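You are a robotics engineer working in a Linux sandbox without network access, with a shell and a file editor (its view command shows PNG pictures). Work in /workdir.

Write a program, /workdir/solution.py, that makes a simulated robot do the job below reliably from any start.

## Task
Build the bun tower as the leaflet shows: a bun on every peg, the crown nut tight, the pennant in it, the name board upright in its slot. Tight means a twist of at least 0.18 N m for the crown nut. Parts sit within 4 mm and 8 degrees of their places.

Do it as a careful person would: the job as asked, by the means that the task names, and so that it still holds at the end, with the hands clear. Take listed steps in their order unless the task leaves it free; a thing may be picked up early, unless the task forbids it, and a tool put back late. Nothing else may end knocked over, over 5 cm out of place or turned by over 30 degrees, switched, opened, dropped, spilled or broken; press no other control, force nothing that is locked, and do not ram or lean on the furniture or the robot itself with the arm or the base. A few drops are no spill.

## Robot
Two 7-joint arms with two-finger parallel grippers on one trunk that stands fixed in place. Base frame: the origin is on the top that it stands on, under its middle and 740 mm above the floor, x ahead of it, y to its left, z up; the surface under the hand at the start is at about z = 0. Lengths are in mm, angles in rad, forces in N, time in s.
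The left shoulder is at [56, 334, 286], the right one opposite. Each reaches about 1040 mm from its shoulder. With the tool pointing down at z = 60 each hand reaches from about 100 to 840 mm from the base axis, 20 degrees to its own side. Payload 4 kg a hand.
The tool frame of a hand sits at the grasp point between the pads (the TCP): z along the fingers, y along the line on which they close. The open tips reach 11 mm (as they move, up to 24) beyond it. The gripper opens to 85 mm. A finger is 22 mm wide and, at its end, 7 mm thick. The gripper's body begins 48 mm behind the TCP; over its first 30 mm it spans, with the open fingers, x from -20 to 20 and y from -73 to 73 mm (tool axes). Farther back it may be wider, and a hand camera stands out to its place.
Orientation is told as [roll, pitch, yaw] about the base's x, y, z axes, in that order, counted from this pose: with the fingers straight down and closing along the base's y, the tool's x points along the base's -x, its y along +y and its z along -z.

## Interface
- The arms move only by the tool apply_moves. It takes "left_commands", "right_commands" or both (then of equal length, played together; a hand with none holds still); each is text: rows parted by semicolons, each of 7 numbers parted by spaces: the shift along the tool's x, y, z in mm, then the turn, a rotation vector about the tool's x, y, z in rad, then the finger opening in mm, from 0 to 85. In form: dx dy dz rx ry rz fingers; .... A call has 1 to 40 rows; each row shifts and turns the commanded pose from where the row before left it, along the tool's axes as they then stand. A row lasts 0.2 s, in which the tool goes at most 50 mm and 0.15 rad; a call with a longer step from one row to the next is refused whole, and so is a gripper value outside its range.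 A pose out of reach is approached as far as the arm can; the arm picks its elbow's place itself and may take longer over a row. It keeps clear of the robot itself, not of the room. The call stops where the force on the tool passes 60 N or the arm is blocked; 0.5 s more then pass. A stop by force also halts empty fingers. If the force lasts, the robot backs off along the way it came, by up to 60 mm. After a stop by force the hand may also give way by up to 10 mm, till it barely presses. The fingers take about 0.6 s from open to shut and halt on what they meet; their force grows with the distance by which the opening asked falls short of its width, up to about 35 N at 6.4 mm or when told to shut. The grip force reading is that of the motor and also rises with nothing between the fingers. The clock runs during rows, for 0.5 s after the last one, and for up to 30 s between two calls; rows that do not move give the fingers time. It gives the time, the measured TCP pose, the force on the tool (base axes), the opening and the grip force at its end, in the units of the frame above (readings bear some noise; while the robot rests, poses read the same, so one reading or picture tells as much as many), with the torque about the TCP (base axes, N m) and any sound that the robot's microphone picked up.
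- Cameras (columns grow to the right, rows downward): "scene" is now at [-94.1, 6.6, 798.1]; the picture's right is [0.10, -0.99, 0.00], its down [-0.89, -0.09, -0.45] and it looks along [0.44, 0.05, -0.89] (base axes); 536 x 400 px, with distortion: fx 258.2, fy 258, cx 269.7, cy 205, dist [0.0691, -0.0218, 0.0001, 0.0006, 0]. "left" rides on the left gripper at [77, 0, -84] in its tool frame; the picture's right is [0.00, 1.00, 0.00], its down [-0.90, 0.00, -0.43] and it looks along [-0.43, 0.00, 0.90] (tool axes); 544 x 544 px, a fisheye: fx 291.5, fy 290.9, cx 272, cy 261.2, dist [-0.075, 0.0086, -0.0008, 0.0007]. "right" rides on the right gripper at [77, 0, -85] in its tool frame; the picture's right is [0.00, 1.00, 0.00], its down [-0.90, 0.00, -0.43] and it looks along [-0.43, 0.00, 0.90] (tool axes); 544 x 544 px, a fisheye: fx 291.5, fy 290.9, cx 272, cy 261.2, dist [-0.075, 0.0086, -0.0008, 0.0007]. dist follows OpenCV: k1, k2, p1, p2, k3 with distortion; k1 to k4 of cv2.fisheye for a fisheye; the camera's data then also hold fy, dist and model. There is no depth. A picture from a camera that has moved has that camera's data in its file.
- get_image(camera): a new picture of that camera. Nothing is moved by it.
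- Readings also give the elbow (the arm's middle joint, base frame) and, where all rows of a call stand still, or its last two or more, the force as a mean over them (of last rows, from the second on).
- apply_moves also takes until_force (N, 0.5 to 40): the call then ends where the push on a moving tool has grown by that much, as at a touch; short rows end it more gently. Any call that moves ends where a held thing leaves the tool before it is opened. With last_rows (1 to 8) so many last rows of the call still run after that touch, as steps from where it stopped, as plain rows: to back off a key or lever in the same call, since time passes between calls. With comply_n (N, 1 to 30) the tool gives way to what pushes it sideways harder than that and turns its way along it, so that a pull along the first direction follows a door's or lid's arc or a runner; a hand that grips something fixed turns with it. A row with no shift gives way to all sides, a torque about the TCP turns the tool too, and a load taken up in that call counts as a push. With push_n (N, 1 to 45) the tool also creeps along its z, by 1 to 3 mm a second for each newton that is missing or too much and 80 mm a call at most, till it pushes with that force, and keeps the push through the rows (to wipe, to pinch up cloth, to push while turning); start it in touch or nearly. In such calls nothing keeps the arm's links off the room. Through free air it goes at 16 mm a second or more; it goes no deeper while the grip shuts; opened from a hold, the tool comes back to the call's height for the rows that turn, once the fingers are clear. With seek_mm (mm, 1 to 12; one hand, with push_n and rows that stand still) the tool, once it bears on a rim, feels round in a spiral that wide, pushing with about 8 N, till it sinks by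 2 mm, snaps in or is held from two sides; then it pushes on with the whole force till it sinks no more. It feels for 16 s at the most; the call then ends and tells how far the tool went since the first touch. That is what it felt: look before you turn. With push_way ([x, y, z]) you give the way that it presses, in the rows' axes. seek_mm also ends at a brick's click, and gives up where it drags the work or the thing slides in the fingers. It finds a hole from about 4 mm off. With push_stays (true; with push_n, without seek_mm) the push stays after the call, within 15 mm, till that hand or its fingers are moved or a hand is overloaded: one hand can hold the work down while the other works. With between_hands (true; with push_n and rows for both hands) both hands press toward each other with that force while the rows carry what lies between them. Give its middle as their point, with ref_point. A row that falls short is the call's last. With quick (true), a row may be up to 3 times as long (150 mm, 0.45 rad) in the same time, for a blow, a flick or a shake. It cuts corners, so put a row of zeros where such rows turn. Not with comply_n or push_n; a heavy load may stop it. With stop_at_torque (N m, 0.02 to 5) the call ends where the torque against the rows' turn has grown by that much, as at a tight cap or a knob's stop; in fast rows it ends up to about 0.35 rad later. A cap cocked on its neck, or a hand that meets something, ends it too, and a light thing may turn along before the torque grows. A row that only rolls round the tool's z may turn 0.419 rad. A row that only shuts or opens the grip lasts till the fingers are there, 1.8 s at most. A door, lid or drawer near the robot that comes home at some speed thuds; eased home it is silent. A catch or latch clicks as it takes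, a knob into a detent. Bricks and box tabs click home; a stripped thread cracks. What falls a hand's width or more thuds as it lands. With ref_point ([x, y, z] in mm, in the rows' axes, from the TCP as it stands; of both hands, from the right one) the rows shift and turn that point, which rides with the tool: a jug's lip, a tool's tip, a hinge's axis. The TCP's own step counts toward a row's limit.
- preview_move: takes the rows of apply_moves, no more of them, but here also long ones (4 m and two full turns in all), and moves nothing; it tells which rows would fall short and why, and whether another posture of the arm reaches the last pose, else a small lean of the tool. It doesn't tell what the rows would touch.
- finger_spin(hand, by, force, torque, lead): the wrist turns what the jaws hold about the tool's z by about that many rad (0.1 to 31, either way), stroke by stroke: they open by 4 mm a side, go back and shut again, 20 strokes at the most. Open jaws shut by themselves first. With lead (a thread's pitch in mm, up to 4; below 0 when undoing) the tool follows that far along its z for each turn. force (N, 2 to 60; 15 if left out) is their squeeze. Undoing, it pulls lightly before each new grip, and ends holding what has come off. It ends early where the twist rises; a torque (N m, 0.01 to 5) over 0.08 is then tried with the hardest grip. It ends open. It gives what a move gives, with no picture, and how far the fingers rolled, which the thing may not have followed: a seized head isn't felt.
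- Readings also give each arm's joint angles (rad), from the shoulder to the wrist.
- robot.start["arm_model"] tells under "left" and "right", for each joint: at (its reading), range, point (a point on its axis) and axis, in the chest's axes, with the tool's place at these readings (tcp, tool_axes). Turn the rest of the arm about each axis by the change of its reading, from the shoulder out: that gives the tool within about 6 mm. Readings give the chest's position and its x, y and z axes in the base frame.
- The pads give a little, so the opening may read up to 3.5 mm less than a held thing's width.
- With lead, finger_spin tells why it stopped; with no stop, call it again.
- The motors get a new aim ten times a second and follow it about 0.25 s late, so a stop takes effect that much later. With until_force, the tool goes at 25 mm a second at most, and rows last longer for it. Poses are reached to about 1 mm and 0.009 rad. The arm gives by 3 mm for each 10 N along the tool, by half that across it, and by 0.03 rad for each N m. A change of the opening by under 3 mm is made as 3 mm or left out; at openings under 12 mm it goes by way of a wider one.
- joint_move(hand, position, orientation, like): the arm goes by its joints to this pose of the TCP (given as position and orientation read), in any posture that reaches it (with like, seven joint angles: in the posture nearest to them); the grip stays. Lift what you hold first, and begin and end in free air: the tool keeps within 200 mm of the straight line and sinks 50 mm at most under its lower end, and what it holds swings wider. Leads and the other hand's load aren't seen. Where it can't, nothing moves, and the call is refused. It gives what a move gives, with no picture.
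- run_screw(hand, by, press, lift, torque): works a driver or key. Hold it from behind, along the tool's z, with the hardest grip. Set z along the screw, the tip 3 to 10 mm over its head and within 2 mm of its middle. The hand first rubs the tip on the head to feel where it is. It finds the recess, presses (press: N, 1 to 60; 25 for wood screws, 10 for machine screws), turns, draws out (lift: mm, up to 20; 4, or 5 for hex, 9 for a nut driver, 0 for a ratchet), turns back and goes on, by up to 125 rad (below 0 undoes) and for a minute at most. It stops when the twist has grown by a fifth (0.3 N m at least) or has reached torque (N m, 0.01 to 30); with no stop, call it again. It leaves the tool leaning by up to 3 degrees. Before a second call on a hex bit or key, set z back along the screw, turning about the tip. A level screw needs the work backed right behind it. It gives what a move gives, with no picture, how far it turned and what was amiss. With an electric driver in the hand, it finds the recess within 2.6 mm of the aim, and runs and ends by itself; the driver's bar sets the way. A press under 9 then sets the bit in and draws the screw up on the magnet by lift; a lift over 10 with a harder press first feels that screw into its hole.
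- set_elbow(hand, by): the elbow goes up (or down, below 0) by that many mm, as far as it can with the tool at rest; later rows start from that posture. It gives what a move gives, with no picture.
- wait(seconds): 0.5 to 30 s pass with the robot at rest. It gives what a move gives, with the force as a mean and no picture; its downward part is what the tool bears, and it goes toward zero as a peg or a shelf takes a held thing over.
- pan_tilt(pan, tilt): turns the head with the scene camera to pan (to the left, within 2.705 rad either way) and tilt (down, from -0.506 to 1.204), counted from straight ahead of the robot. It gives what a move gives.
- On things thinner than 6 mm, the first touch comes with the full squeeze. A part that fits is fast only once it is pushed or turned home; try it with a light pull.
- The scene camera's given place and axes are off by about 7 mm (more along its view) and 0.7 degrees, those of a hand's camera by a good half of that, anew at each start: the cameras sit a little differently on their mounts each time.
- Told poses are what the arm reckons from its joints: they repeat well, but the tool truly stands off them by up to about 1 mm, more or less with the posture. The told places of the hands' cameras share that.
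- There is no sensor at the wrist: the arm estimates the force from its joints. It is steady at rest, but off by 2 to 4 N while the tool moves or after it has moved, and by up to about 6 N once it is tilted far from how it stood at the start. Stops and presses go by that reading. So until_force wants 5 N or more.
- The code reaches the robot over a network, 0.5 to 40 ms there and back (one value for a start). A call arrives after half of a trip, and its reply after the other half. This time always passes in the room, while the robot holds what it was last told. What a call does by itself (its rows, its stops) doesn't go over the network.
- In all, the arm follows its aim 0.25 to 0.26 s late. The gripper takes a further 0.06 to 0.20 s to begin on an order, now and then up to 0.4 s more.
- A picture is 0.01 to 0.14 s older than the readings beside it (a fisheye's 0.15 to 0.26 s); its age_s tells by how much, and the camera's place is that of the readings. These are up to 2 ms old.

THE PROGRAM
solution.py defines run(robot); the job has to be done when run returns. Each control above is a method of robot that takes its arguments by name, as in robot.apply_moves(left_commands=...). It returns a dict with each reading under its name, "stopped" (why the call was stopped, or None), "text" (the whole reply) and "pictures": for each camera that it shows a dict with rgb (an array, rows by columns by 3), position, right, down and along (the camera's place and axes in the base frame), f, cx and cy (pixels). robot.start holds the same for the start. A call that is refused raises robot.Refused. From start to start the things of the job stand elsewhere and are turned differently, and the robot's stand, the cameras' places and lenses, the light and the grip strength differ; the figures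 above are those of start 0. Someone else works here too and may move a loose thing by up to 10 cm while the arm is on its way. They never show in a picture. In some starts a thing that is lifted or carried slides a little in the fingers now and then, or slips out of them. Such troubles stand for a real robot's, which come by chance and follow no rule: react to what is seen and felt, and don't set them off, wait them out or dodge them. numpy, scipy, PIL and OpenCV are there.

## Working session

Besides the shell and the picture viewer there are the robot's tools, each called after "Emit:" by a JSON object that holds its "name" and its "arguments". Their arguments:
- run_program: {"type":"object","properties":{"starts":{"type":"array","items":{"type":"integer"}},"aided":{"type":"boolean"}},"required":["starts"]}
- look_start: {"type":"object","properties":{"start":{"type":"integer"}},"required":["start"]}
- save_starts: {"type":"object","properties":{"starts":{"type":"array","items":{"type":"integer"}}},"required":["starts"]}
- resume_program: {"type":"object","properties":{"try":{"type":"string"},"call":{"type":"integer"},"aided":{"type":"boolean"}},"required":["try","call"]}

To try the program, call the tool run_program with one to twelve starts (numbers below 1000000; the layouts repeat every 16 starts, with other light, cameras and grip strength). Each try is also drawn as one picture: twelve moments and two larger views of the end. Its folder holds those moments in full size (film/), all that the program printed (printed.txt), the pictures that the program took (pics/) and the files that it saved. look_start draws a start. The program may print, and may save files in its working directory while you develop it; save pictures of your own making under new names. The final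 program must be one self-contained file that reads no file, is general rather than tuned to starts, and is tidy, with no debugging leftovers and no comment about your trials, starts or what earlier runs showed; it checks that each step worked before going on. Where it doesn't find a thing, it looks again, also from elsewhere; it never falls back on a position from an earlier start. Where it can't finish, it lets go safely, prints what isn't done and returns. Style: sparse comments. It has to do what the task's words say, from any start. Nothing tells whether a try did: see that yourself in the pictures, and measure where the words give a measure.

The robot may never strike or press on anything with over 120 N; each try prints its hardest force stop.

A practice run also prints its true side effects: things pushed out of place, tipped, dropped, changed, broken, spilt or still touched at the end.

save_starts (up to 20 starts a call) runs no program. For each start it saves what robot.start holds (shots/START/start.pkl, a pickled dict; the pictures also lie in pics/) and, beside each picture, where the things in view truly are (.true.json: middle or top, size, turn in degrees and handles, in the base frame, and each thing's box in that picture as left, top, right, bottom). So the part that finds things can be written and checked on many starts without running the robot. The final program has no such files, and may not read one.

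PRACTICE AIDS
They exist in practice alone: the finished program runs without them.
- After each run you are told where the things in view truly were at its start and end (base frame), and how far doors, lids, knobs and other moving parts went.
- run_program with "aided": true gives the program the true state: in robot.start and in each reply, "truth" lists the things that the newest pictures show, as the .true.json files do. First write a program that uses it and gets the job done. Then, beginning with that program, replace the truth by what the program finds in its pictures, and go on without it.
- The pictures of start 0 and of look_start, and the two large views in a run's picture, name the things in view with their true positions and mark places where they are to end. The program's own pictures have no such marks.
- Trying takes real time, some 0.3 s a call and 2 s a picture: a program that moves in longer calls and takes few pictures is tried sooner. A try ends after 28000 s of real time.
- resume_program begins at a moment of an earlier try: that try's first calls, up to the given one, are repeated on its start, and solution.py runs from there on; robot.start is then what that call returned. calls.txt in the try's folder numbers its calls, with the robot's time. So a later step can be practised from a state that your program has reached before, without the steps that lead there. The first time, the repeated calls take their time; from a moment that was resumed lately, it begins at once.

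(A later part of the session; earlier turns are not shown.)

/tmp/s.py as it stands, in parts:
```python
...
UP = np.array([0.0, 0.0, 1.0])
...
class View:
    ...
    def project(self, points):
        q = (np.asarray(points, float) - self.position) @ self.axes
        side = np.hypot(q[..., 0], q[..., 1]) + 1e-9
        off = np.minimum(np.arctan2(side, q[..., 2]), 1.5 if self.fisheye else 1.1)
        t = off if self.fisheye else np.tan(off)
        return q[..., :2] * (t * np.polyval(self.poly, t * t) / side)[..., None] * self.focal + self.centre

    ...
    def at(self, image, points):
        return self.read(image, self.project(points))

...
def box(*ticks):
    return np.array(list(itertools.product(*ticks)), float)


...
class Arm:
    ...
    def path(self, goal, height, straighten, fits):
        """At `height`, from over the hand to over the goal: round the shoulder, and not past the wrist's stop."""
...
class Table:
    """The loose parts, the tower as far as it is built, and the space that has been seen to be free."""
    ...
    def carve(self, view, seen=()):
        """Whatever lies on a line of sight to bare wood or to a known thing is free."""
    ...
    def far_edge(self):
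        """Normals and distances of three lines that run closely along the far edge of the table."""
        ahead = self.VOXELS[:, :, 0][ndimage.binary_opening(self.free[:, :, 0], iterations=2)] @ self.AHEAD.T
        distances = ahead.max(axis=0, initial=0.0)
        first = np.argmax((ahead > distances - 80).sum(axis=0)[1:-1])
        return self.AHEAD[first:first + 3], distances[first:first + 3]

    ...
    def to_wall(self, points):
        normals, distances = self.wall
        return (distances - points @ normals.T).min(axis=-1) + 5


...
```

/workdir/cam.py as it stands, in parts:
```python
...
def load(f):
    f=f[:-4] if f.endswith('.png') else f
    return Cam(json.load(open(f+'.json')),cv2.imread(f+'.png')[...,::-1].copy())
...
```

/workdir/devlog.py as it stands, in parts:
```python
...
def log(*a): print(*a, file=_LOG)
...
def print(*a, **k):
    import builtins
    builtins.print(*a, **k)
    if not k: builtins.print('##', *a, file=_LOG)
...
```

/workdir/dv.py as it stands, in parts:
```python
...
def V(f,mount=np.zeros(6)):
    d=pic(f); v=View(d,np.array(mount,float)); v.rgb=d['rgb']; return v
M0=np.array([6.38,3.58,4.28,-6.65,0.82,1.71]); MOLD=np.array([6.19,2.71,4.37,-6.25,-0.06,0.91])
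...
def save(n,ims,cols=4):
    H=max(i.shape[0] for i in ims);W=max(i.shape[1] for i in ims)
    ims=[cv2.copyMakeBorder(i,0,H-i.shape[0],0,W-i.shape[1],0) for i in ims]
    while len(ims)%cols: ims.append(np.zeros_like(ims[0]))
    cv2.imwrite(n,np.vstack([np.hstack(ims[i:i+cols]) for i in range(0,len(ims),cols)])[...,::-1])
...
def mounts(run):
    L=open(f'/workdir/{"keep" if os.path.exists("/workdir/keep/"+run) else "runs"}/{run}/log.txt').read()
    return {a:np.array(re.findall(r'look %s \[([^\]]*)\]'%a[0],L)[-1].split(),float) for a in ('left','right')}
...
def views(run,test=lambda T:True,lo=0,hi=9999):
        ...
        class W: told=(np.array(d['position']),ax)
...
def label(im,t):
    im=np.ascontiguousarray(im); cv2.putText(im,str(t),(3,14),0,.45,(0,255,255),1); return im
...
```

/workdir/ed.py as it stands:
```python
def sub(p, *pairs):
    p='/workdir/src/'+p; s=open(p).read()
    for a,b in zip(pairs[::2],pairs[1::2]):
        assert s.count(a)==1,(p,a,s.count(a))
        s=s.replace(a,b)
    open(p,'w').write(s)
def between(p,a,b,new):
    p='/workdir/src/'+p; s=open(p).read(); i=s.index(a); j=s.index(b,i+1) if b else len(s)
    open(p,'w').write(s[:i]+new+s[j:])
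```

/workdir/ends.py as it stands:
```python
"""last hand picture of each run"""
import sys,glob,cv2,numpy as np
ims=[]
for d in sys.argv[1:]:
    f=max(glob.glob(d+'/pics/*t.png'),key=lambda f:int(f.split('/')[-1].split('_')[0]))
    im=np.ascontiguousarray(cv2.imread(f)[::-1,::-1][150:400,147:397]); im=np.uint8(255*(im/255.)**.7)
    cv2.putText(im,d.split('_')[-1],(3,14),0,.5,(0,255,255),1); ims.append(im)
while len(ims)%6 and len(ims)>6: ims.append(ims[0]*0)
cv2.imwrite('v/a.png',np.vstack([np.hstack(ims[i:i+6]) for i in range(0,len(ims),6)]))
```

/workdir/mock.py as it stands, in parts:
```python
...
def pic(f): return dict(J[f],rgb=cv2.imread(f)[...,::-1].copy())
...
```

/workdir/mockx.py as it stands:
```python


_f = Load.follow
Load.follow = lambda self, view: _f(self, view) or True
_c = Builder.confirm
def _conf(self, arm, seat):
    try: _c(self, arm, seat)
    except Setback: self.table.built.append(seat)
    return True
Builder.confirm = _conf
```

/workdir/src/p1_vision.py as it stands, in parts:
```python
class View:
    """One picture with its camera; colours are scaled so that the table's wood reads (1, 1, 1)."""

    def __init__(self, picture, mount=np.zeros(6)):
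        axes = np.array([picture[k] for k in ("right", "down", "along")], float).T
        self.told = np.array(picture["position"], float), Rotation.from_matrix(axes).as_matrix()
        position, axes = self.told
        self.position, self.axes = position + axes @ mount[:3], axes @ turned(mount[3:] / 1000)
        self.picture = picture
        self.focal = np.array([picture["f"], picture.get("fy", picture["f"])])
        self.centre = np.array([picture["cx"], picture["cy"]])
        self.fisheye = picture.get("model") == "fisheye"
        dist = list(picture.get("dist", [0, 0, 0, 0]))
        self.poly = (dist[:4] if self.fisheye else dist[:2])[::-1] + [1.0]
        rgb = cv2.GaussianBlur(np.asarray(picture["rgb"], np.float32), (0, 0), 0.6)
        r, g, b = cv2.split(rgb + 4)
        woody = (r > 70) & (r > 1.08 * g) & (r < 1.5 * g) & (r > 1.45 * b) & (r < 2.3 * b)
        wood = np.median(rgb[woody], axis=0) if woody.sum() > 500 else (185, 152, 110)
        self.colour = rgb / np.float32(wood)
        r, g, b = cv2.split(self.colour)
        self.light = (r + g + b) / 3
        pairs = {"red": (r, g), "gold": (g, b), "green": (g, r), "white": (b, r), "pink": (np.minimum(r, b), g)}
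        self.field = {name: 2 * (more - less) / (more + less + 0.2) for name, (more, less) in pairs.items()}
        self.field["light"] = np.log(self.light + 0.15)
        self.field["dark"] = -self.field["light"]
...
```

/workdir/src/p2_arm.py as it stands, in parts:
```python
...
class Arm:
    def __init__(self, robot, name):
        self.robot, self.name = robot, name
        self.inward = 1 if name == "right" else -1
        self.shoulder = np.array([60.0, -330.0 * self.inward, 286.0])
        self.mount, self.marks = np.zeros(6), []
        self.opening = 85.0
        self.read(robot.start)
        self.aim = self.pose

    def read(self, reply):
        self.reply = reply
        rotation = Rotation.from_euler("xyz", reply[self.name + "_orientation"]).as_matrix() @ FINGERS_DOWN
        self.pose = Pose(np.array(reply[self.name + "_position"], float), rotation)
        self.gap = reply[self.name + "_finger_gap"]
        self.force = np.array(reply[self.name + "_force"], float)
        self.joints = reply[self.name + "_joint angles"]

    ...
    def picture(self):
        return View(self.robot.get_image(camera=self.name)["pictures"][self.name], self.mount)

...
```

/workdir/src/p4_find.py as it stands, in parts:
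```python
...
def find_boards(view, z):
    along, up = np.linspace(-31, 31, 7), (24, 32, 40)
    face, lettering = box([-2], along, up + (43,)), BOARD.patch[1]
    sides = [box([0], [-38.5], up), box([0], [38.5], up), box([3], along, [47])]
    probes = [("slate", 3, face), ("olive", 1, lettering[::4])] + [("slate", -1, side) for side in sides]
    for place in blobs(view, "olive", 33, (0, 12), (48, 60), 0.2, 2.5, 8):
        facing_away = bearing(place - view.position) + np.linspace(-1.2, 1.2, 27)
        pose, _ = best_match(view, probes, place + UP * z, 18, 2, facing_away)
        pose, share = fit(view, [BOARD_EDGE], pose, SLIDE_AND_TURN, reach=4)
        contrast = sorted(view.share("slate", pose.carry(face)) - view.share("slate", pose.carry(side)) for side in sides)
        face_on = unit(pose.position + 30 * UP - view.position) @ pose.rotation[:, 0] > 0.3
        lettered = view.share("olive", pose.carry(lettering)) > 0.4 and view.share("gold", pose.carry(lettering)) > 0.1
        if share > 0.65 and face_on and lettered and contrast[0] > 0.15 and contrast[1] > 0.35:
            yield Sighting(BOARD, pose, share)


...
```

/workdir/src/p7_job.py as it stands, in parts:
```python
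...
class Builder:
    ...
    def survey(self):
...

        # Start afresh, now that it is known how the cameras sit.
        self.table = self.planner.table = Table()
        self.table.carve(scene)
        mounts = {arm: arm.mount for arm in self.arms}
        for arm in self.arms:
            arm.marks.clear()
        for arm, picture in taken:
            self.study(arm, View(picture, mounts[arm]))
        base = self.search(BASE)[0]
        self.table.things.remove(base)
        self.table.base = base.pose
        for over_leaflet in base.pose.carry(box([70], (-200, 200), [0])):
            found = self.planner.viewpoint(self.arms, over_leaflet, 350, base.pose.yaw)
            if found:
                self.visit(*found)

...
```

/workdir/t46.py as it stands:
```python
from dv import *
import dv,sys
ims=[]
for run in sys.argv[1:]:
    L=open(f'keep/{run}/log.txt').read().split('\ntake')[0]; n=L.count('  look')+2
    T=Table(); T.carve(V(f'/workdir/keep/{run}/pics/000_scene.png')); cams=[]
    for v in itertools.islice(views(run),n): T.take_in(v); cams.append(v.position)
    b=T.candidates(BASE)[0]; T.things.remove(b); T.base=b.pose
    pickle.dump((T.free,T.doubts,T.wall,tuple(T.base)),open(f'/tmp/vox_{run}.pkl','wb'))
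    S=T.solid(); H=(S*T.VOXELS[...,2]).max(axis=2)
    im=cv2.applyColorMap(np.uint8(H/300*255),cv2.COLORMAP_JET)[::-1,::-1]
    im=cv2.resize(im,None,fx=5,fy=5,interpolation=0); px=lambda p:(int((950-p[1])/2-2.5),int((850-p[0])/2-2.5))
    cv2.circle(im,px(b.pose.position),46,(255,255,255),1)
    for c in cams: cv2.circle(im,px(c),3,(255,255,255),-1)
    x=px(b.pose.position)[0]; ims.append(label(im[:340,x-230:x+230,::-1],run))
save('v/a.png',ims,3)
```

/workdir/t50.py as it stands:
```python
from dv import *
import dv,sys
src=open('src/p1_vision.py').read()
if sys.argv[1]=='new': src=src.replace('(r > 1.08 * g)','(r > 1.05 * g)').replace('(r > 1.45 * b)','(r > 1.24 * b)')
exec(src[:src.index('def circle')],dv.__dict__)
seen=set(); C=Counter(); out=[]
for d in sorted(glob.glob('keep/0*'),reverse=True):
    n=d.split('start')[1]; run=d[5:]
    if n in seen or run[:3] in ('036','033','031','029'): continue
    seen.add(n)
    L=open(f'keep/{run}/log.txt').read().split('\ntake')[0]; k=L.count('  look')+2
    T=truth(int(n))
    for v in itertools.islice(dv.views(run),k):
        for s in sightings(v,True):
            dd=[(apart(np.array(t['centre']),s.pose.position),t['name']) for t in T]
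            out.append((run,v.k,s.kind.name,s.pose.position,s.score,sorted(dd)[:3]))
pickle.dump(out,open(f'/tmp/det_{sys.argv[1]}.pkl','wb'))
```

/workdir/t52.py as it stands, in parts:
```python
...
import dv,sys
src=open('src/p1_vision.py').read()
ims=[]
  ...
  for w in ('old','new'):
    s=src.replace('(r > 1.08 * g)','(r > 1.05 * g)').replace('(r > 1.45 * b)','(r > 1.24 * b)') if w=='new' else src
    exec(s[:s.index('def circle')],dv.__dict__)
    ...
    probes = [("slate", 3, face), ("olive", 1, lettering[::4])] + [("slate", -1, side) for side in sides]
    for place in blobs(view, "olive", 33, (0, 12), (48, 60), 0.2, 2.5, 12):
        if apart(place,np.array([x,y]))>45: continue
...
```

```bash
cd /workdir && python3 - <<'E'
from ed import *
sub('src/p1_vision.py','(r > 1.08 * g)','(r > 1.05 * g)','(r > 1.45 * b)','(r > 1.24 * b)')
sub('src/p4_find.py','(48, 60), 0.2, 2.5, 8)','(48, 60), 0.2, 2.5, 12)')
E
grep -n "woody =\|2.5, 12" src/*.py; python3 t46.py 036_start54 036_start73 036_start64 032_start79 027_start63 026_start43; cp v/a.png v/b.png
cat > t53.py <<'E'
from dv import *
ims=[]
for run,cam,n in [('035_start54','right',0),('035_start54','right',8),('035_start54','scene',0),('032_start79','left',0),('032_start79','left',3),('035_start64','left',0)]:
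    v=V(sorted(glob.glob(f'keep/{run}/pics/*_{cam}.png'))[n]); im=v.rgb.copy(); im[v.mask['wood']>0]//=np.uint8([2,1,2]); ims.append(label(im,run+cam))
save('v/a.png',ims,3)
E
python3 t53.py
```

```text
src/p1_vision.py:17:        woody = (r > 70) & (r > 1.08 * g) & (r < 1.5 * g) & (r > 1.45 * b) & (r < 2.3 * b)Traceback (most recent call last):
  File "<stdin>", line 2, in <module>
  File "/workdir/ed.py", line 2, in sub
    p='/workdir/src/'+p; s=open(p).read()
                           ~~~~^^^
FileNotFoundError: [Errno 2] No such file or directory: '/workdir/src/src/p1_vision.py'
```

View /workdir/v/a.png

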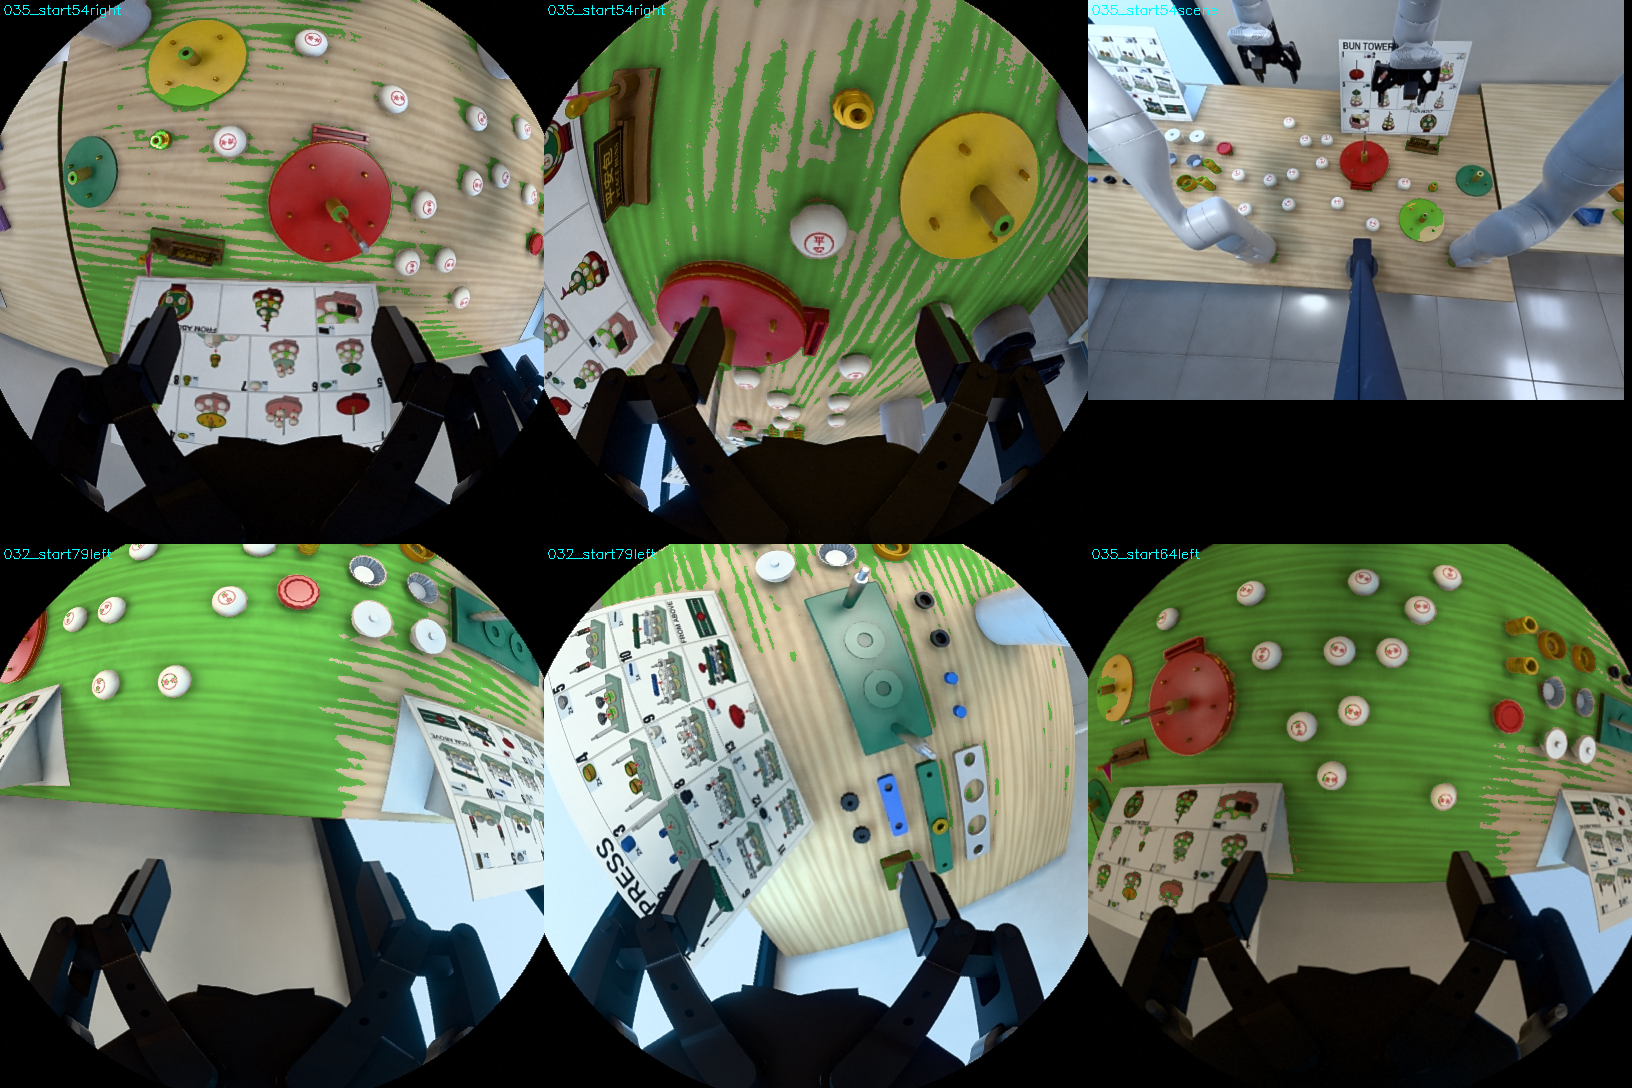

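View /workdir/v/b.png

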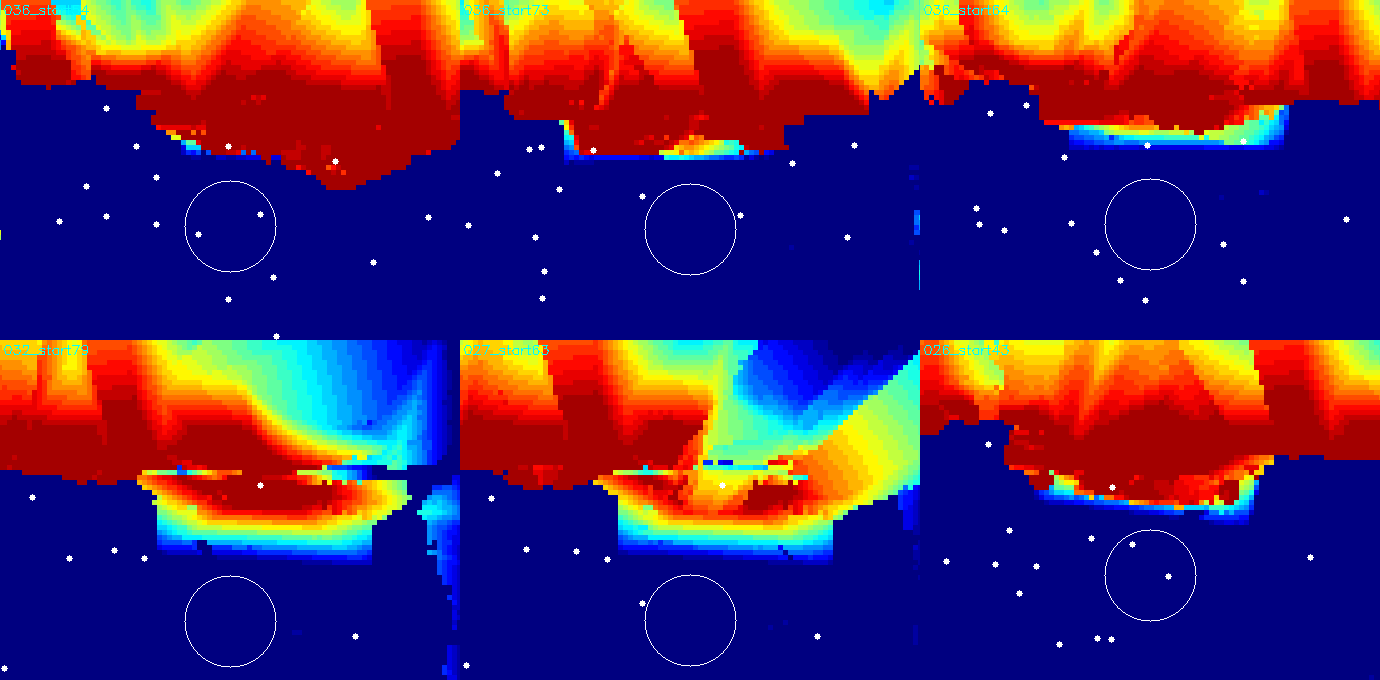

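```bash
cd /workdir && python3 - <<'E'
from ed import *
sub('p1_vision.py','(r > 1.08 * g)','(r > 1.05 * g)','(r > 1.45 * b)','(r > 1.24 * b)')
sub('p4_find.py','(48, 60), 0.2, 2.5, 8)','(48, 60), 0.2, 2.5, 12)')
E
grep -n "woody =\|2.5, 12" src/*.py; python3 t46.py 036_start54 036_start73 036_start64 032_start79 027_start63 026_start43; cp v/a.png v/b.png; python3 t53.py
```

```text
src/p1_vision.py:17:        woody = (r > 70) & (r > 1.05 * g) & (r < 1.5 * g) & (r > 1.24 * b) & (r < 2.3 * b)
src/p4_find.py:153:    for place in blobs(view, "olive", 33, (0, 12), (48, 60), 0.2, 2.5, 12):
```

View /workdir/v/a.png

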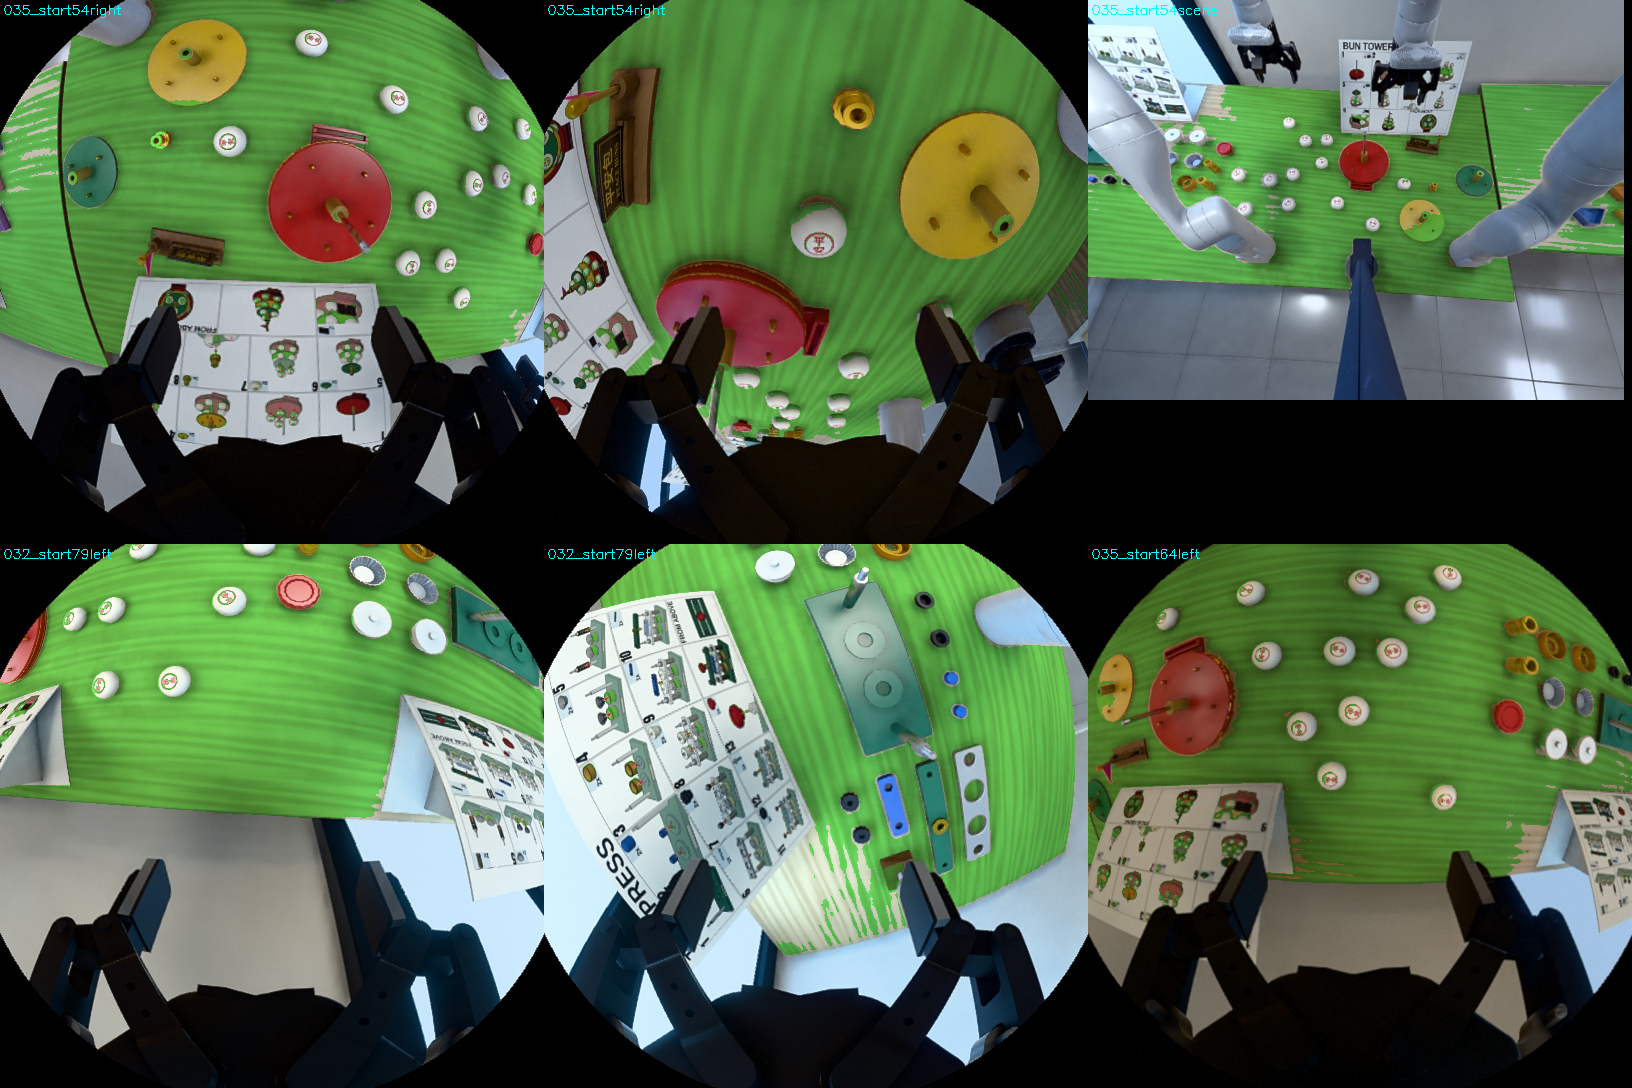

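View /workdir/v/b.png

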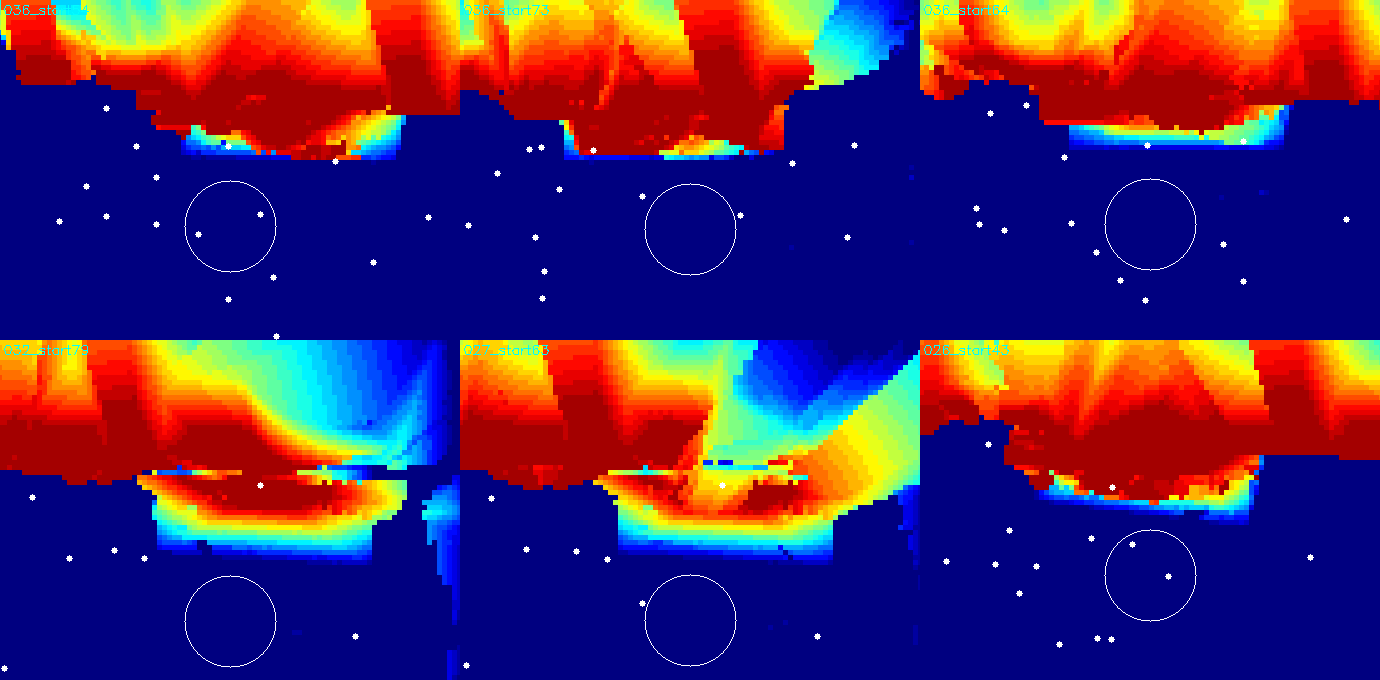

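```bash
cd /workdir && cat > t54.py <<'E'
from dv import *
import dv,sys
seen=set(); R=[]
for d in sorted(glob.glob('keep/0*'),reverse=True):
    n=d.split('start')[1]; run=d[5:]
    if n in seen or run[:3] in ('036','033','031','029'): continue
    seen.add(n); R.append(run)
R.sort(key=lambda r:int(r[9:])%16)
for run in R[:20] if sys.argv[1]=='0' else R[20:]:
    T=Table(); T.carve(V(f'/workdir/keep/{run}/pics/000_scene.png')); W=[]; M=[]
    for v in views(run,lambda T:T.position[2]>190):
        T.carve(v); W.append(T.wall[1][1])
        n,d=T.wall[0][1],T.wall[1][1]; t=np.cross(UP,n)
        if len(W)>10:
            P=np.array([n*(d+15)+t*(t@v.position+s)+UP*z for s in range(-300,301,20) for z in (20,50,80,110)])
            ok=(v.at(v.light,P)>0.5)&(np.linalg.norm(v.project(P)-v.centre,axis=1)<260)
            c=v.at(v.colour,P)[ok]
            if ok.sum()>40: M.append(np.percentile(np.log((c[:,0]+.03)/(c[:,2]+.03)),70))
        if len(W)>30: break
    print(int(run[9:])%16,run[9:],int(W[10]),int(W[-1]),'%.2f'%max(M,default=9),end=' | ',flush=True)
E
export OMP_NUM_THREADS=1; (python3 t54.py 0 > /tmp/o.txt 2>&1 & python3 t54.py 1 > /tmp/n.txt 2>&1; wait); cat /tmp/o.txt /tmp/n.txt | tail
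```

```text
0 64 779 786 -0.27 | 0 32 782 782 -0.39 | 1 65 750 750 -0.32 | 1 49 798 798 -0.28 | 1 33 760 760 -0.17 | 1 17 760 760 -0.33 | 2 66 790 790 -0.30 | 2 50 776 776 -0.36 | 3 83 757 757 -0.22 | 3 67 755 755 -0.30 | 3 19 755 755 -0.34 | 4 68 784 784 -0.34 | 4 52 784 784 -0.37 | 5 101 840 840 -0.27 | 5 85 724 840 -0.11 | 5 69 751 751 -0.30 | 5 53 719 719 -0.29 | 5 37 725 725 -0.33 | 5 21 733 733 -0.32 | 6 54 780 780 -0.26 | 6 70 780 780 -0.34 | 6 38 811 811 -0.29 | 7 71 748 748 -0.30 | 7 55 747 747 -0.35 | 8 24 756 756 -0.29 | 9 73 881 881 -0.31 | 9 57 754 754 -0.33 | 9 41 779 779 -0.30 | 10 74 758 758 -0.31 | 10 58 758 758 -0.34 | 10 26 756 756 -0.28 | 11 43 793 793 -0.25 | 13 45 768 768 9.00 | 13 29 840 840 -0.34 | 14 46 788 788 9.00 | 14 30 763 763 -0.35 | 15 95 660 660 -0.38 | 15 79 680 680 -0.32 | 15 63 660 660 -0.30 | 15 47 670 670 -0.24 | 
```

```bash
cd /workdir && cat > t55.py <<'E'
from dv import *
import dv,sys
ims=[]
for run in sys.argv[1:]:
    f=f'/tmp/free_{run}.pkl'; T=Table()
    if not os.path.exists(f):
        T.carve(V(f'/workdir/keep/{run}/pics/000_scene.png')); F=[]
        for v in itertools.islice(views(run,lambda T:T.position[2]>190),31): T.carve(v); F.append(T.free[:,:,0].copy())
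        pickle.dump(F,open(f,'wb'))
    F=pickle.load(open(f,'rb')); T.free[:,:,0]=F[-1]; T.wall=T.far_edge()
    im=np.uint8(np.dstack([F[-1]*120+F[10]*80]*3)); im[abs(T.to_wall(T.VOXELS[:,:,0]))<5]=(255,0,0)
    ims.append(label(cv2.resize(im[::-1,::-1],None,fx=2,fy=2,interpolation=0),run+' L%d'%(int(run[9:])%16)))
save('v/a.png',ims,3)
E
python3 t55.py 034_start101 032_start85 026_start53 035_start73 027_start57 023_start29 024_start45 026_start33 027_start49
```

```text
(no output)
```

View /workdir/v/a.png

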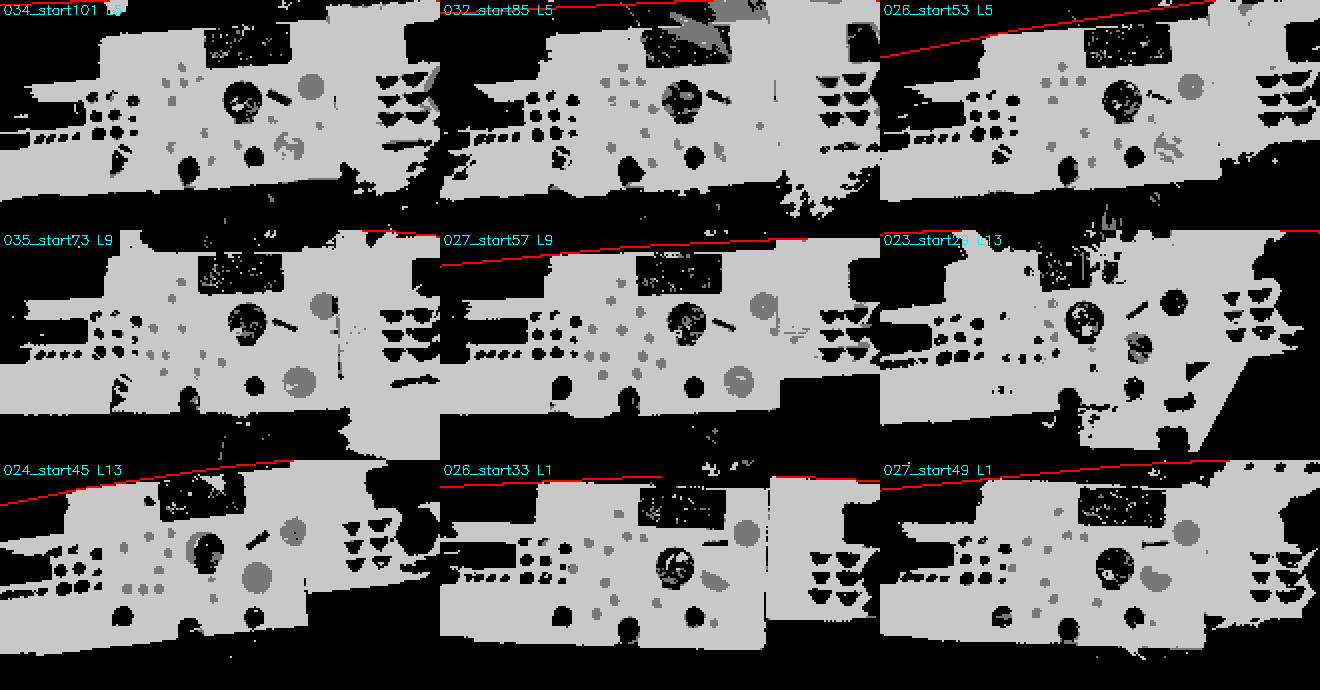

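```bash
cd /workdir && mkdir -p /tmp/newfree && mv /tmp/free_* /tmp/newfree/ && sed 's/^ims=\[\]/ims=[]; s=open("src\/p1_vision.py").read().replace("1.05 * g","1.08 * g").replace("1.24 * b","1.45 * b"); exec(s[:s.index("def circle")],dv.__dict__)/' t55.py > t55o.py && python3 t55o.py 034_start101 032_start85 026_start53 035_start73 027_start57 023_start29 024_start45 026_start33 027_start49; rm /tmp/free_*; cp v/a.png v/b.png
cat > t56.py <<'E'
from dv import *
import sys
ims=[]
for run,ref in [('034_start101','024_start37'),('032_start85','024_start37'),('035_start73','027_start57'),('023_start29','024_start45')]:
    F=pickle.load(open(f'/tmp/newfree/free_{run}.pkl','rb')); X=Table.VOXELS[:,:,0]
    far=(X[...,0]>785)&(X[...,1]>-600); c=np.array([(f&far).sum() for f in F]); d=np.diff(np.r_[0,c]); print(run,d)
    top=np.argsort(-d)[:2]
    vs=[V(f'/workdir/keep/{run}/pics/000_scene.png')]+[v for i,v in enumerate(itertools.islice(views(run,lambda T:T.position[2]>190),31)) if i in top]
    for v in vs:
        im=v.rgb.copy(); im[v.mask['wood']>0]//=np.uint8([2,1,2]); ims.append(label(cv2.resize(im,None,fx=.7,fy=.7,interpolation=3),run))
save('v/a.png',ims,4)
E
python3 t56.py
```

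```text
034_start101 [62  0  0  0  0  0  0 12  0  0  0  0  0  0  0  0  0  0  0  0  0  0  0  0  0  0  0  0  0  0  0]
032_start85 [ 0  0  0  0  3  0  0  1  0  0  0  0  1  0  0  0  0 61  0  0 56  0  0  2  0  0  0  0  0  0  0]
035_start73 [32  0  0  0 32  0  0 13  0  0  0  1  0  0  1  0  0  0  0  0  0  0  0  0  0  0  0  0  0  0  0]
023_start29 [207   5   0   0   0   0   1   8   7   0   0   0   0   0   3   0   0   0   0   0   1   0   0   0   0   0   0   0   0   3   0]
```

View /workdir/v/b.png

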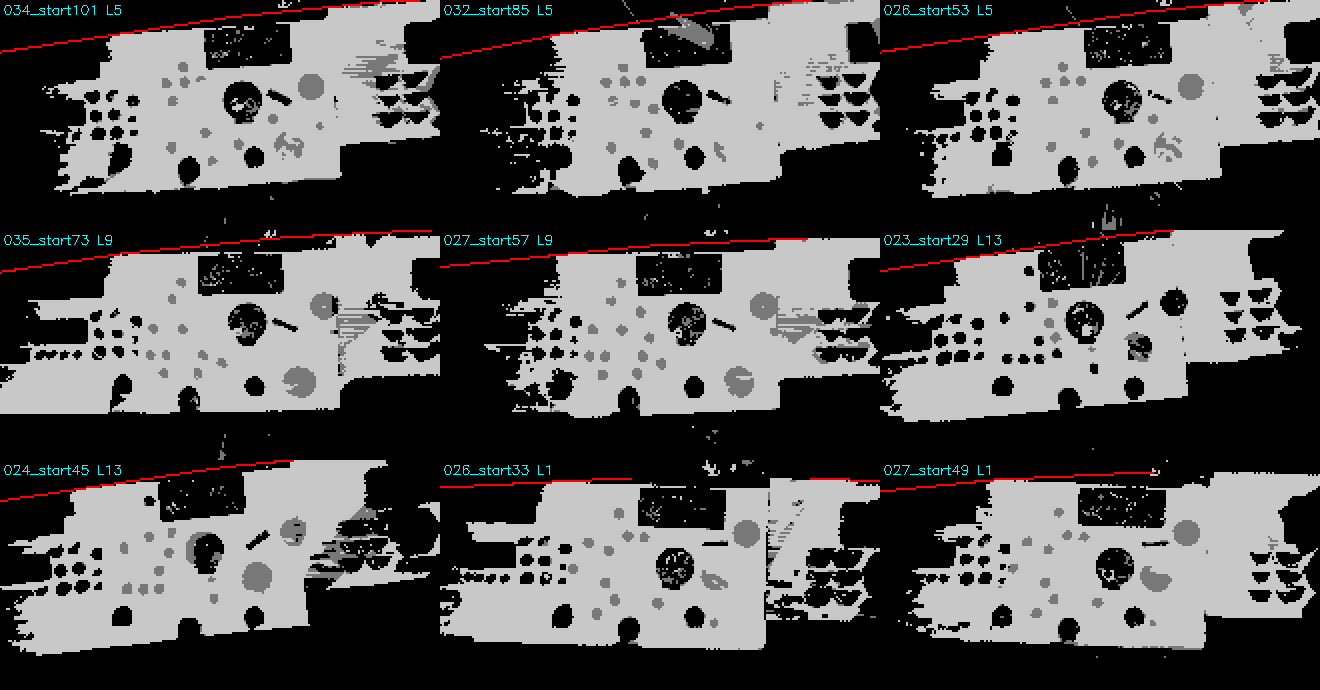

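View /workdir/v/a.png

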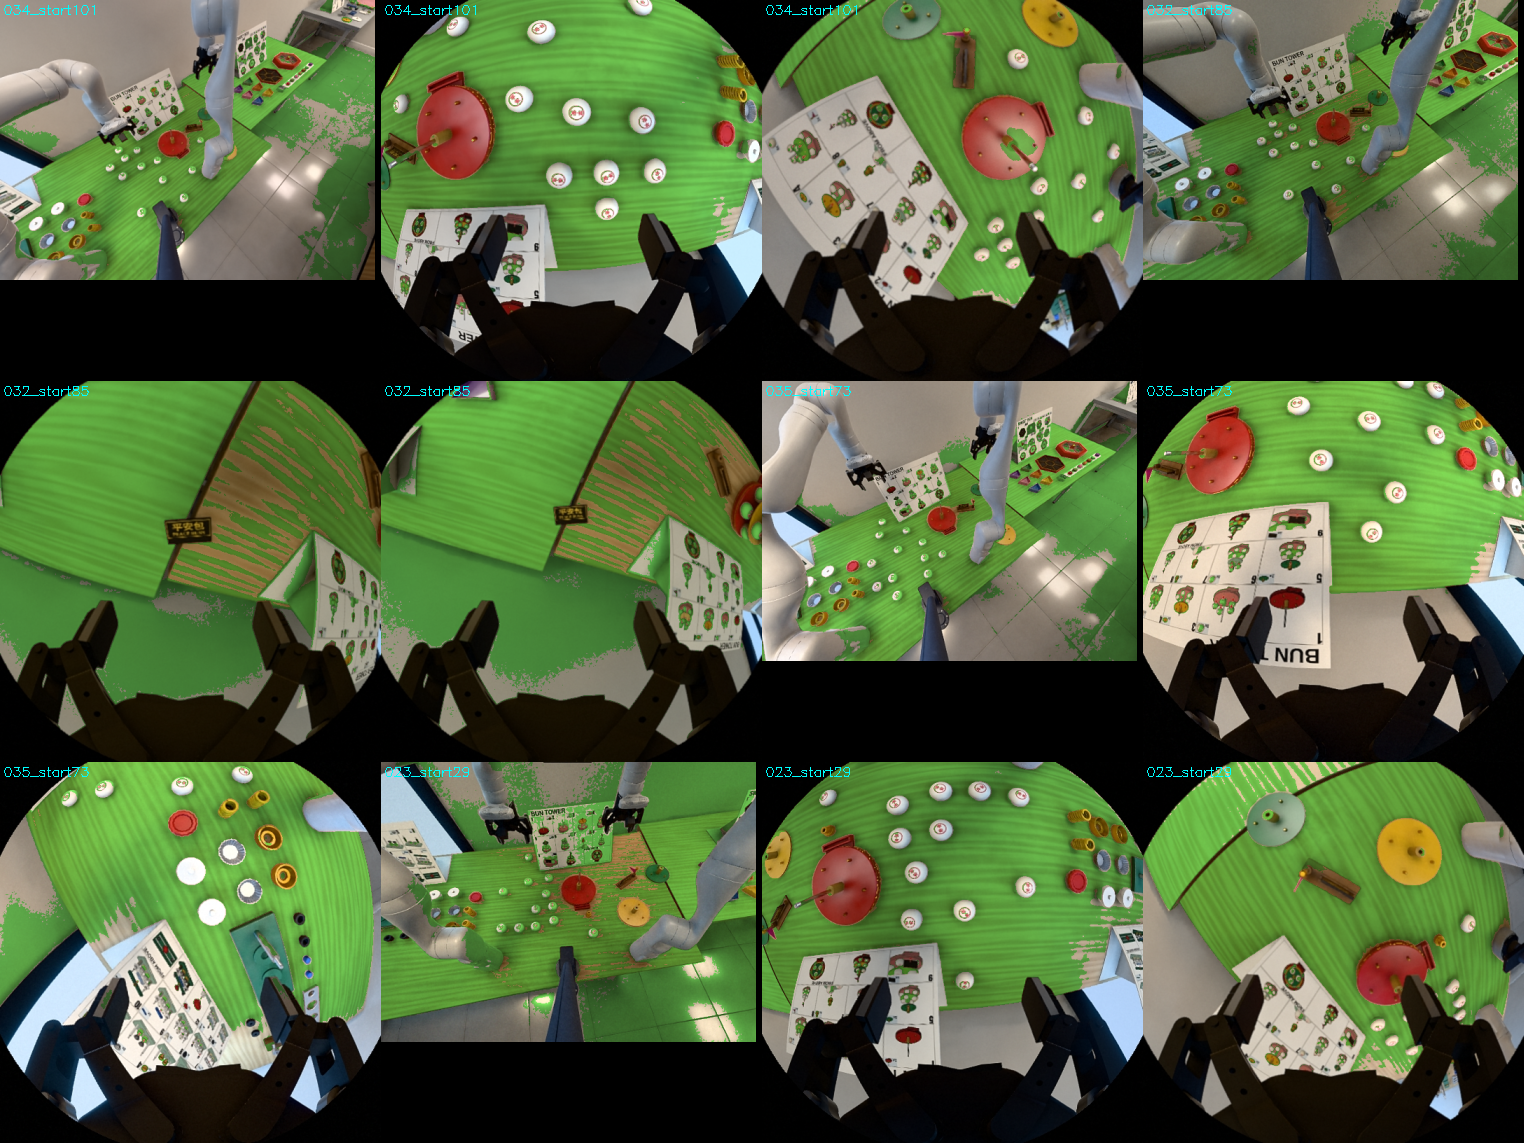

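```bash
cd /workdir && cat > t57.py <<'E'
from dv import *
seen=set(); out=[]
G=box(range(150, 500, 10), range(-300, 400, 10), [0])
for d in sorted(glob.glob('keep/0*'),reverse=True):
    n=d.split('start')[1]
    if n in seen: continue
    seen.add(n); row=[]
    for c in ('scene','left','right'):
        v=V(f'{d}/pics/000_{c}.png'); r,g,b=(v.at(cv2.GaussianBlur(np.float32(v.rgb),(0,0),.6),G)+4).T
        ok=r>70; row+=[*np.percentile((r/b)[ok],(50,65)),ok.mean()]
    out.append([int(n),*row])
np.set_printoptions(precision=2,suppress=True); o=np.array(out); o=o[np.argsort(o[:,4]+o[:,7])]
print(o[:8]);print(o[-4:]); print(np.median(o,axis=0),o.min(axis=0),(o[:,2::3]-o[:,1::3]).max(axis=0)); print(o[np.isin(o[:,0],(73,85,29,101,33))])
E
python3 t57.py
```

```text
[[79.    1.36  1.4   0.83  1.34  1.37  0.73  1.35  1.4   0.65]
 [54.    1.3   1.34  0.99  1.48  1.51  0.84  1.31  1.34  0.99]
 [33.    1.48  1.51  1.    1.45  1.48  1.    1.46  1.49  0.48]
 [57.    1.57  1.63  1.    1.44  1.49  1.    1.5   1.54  0.6 ]
 [67.    1.65  1.7   0.99  1.49  1.52  0.99  1.46  1.49  0.84]
 [37.    1.5   1.56  1.    1.48  1.53  1.    1.47  1.51  0.52]
 [63.    1.56  1.64  0.8   1.36  1.45  0.92  1.61  1.66  0.63]
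 [47.    1.52  1.61  0.91  1.43  1.51  0.75  1.55  1.58  0.47]]
[[50.    1.85  1.96  0.99  1.6   1.66  1.    1.77  1.86  0.9 ]
 [38.    1.7   1.77  0.99  1.85  1.91  0.91  1.64  1.72  1.  ]
 [58.    1.71  1.81  1.    1.71  1.81  0.84  1.9   1.99  0.99]
 [64.    1.86  2.    0.98  1.86  1.95  0.97  1.84  1.94  0.99]]
[52.5   1.59  1.67  1.    1.53  1.59  0.94  1.59  1.66  0.76] [15.    1.3   1.34  0.78  1.34  1.37  0.68  1.31  1.34  0.31] [0.14 0.1  1.06]
[[ 33.     1.48   1.51   1.     1.45   1.48   1.     1.46   1.49   0.48]
 [101.     1.66   1.72   1.     1.44   1.49   1.     1.59   1.65   0.41]
 [ 29.     1.93   2.02   1.     1.56   1.61   1.     1.66   1.72   0.8 ]
 [ 73.     1.62   1.69   1.     1.64   1.69   0.81   1.61   1.66   0.38]
 [ 85.     1.71   1.83   1.     1.59   1.67   0.99   1.77   2.21   0.34]]
```

```bash
cd /workdir && python3 - <<'E'
from ed import *
sub('p1_vision.py','''    """One picture with its camera; colours are scaled so that the table's wood reads (1, 1, 1)."""

    def __init__(self, picture, mount=np.zeros(6)):''','''    """One picture with its camera; colours are scaled so that the table's wood reads (1, 1, 1).

    tint: the wood's red over its blue in this camera; if not given, it is read off the table before the robot."""

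    def __init__(self, picture, mount=np.zeros(6), tint=None):''',
'''        woody = (r > 70) & (r > 1.05 * g) & (r < 1.5 * g) & (r > 1.24 * b) & (r < 2.3 * b)
''','''        red, _, blue = self.at(rgb + 4, box(range(150, 500, 10), range(-300, 400, 10), [0])).T
        self.tint = tint or np.median((red / blue)[red > 70])
        woody = (r > 70) & (r > 1.05 * g) & (r < 1.5 * g) & (r > 0.93 * self.tint * b) & (r < 1.45 * self.tint * b)
''')
sub('p2_arm.py','''        self.mount, self.marks = np.zeros(6), []
''','''        self.mount, self.marks, self.tint = np.zeros(6), [], View(robot.start["pictures"][name]).tint
''','''["pictures"][self.name], self.mount)''','''["pictures"][self.name], self.mount, self.tint)''')
sub('p7_job.py','View(picture, mounts[arm])','View(picture, mounts[arm], arm.tint)')
s=open('dv.py').read()
s=s.replace("""    d=pic(f); v=View(d,np.array(mount,float))""","""    import re; f0=re.sub(r'\\d+_(left|right|scene)(\\.png)?$',r'000_\\1',f)
    if f0 not in _T: _T[f0]=View(pic(f0)).tint
    d=pic(f); v=View(d,np.array(mount,float),_T[f0])""").replace("def V(f","_T={}\ndef V(f")
open('dv.py','w').write(s)
E
grep -n "View" mock.py devlog.py ends.py mockx.py sab.py | head; rm -f /tmp/free_*; export OMP_NUM_THREADS=1; (python3 t50.py new > /tmp/n.txt 2>&1 & (python3 t54.py 0; python3 t54.py 1) > /tmp/o.txt 2>&1; wait); cat /tmp/o.txt /tmp/n.txt | tail
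```

```text
0 64 774 775 -0.39 | /workdir/src/p1_vision.py:20: RuntimeWarning: invalid value encountered in divide
  self.tint = tint or np.median((red / blue)[red > 70])
0 32 777 777 -0.43 | 1 65 750 750 -0.34 | 1 49 757 757 -0.27 | 1 33 750 750 -0.19 | 1 17 750 750 -0.34 | 2 66 787 787 -0.32 | 2 50 772 772 -0.42 | 3 83 755 755 -0.29 | 3 67 752 752 -0.31 | 3 19 755 755 -0.35 | 4 68 784 784 -0.38 | 4 52 784 784 -0.38 | 5 101 728 730 -0.30 | 5 85 732 713 -0.36 | 5 69 726 747 -0.36 | 5 53 738 738 -0.34 | 5 37 723 724 -0.35 | 5 21 733 733 -0.35 | 6 54 790 790 -0.33 | /workdir/src/p1_vision.py:20: RuntimeWarning: invalid value encountered in divide
  self.tint = tint or np.median((red / blue)[red > 70])
6 70 780 780 -0.35 | 6 38 780 780 -0.40 | 7 71 748 748 -0.33 | 7 55 746 746 -0.36 | 8 24 756 756 -0.32 | 9 73 769 769 -0.32 | 9 57 754 754 -0.34 | 9 41 755 760 -0.40 | 10 74 756 756 -0.33 | 10 58 756 756 -0.39 | 10 26 755 755 -0.31 | 11 43 793 793 -0.32 | 13 45 782 782 9.00 | 13 29 781 782 -0.37 | 14 46 783 783 9.00 | 14 30 762 762 -0.37 | 15 95 690 660 -0.39 | 15 79 680 680 -0.32 | 15 63 690 660 -0.32 | 15 47 660 670 -0.24 | <string>:20: RuntimeWarning: invalid value encountered in divide
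```

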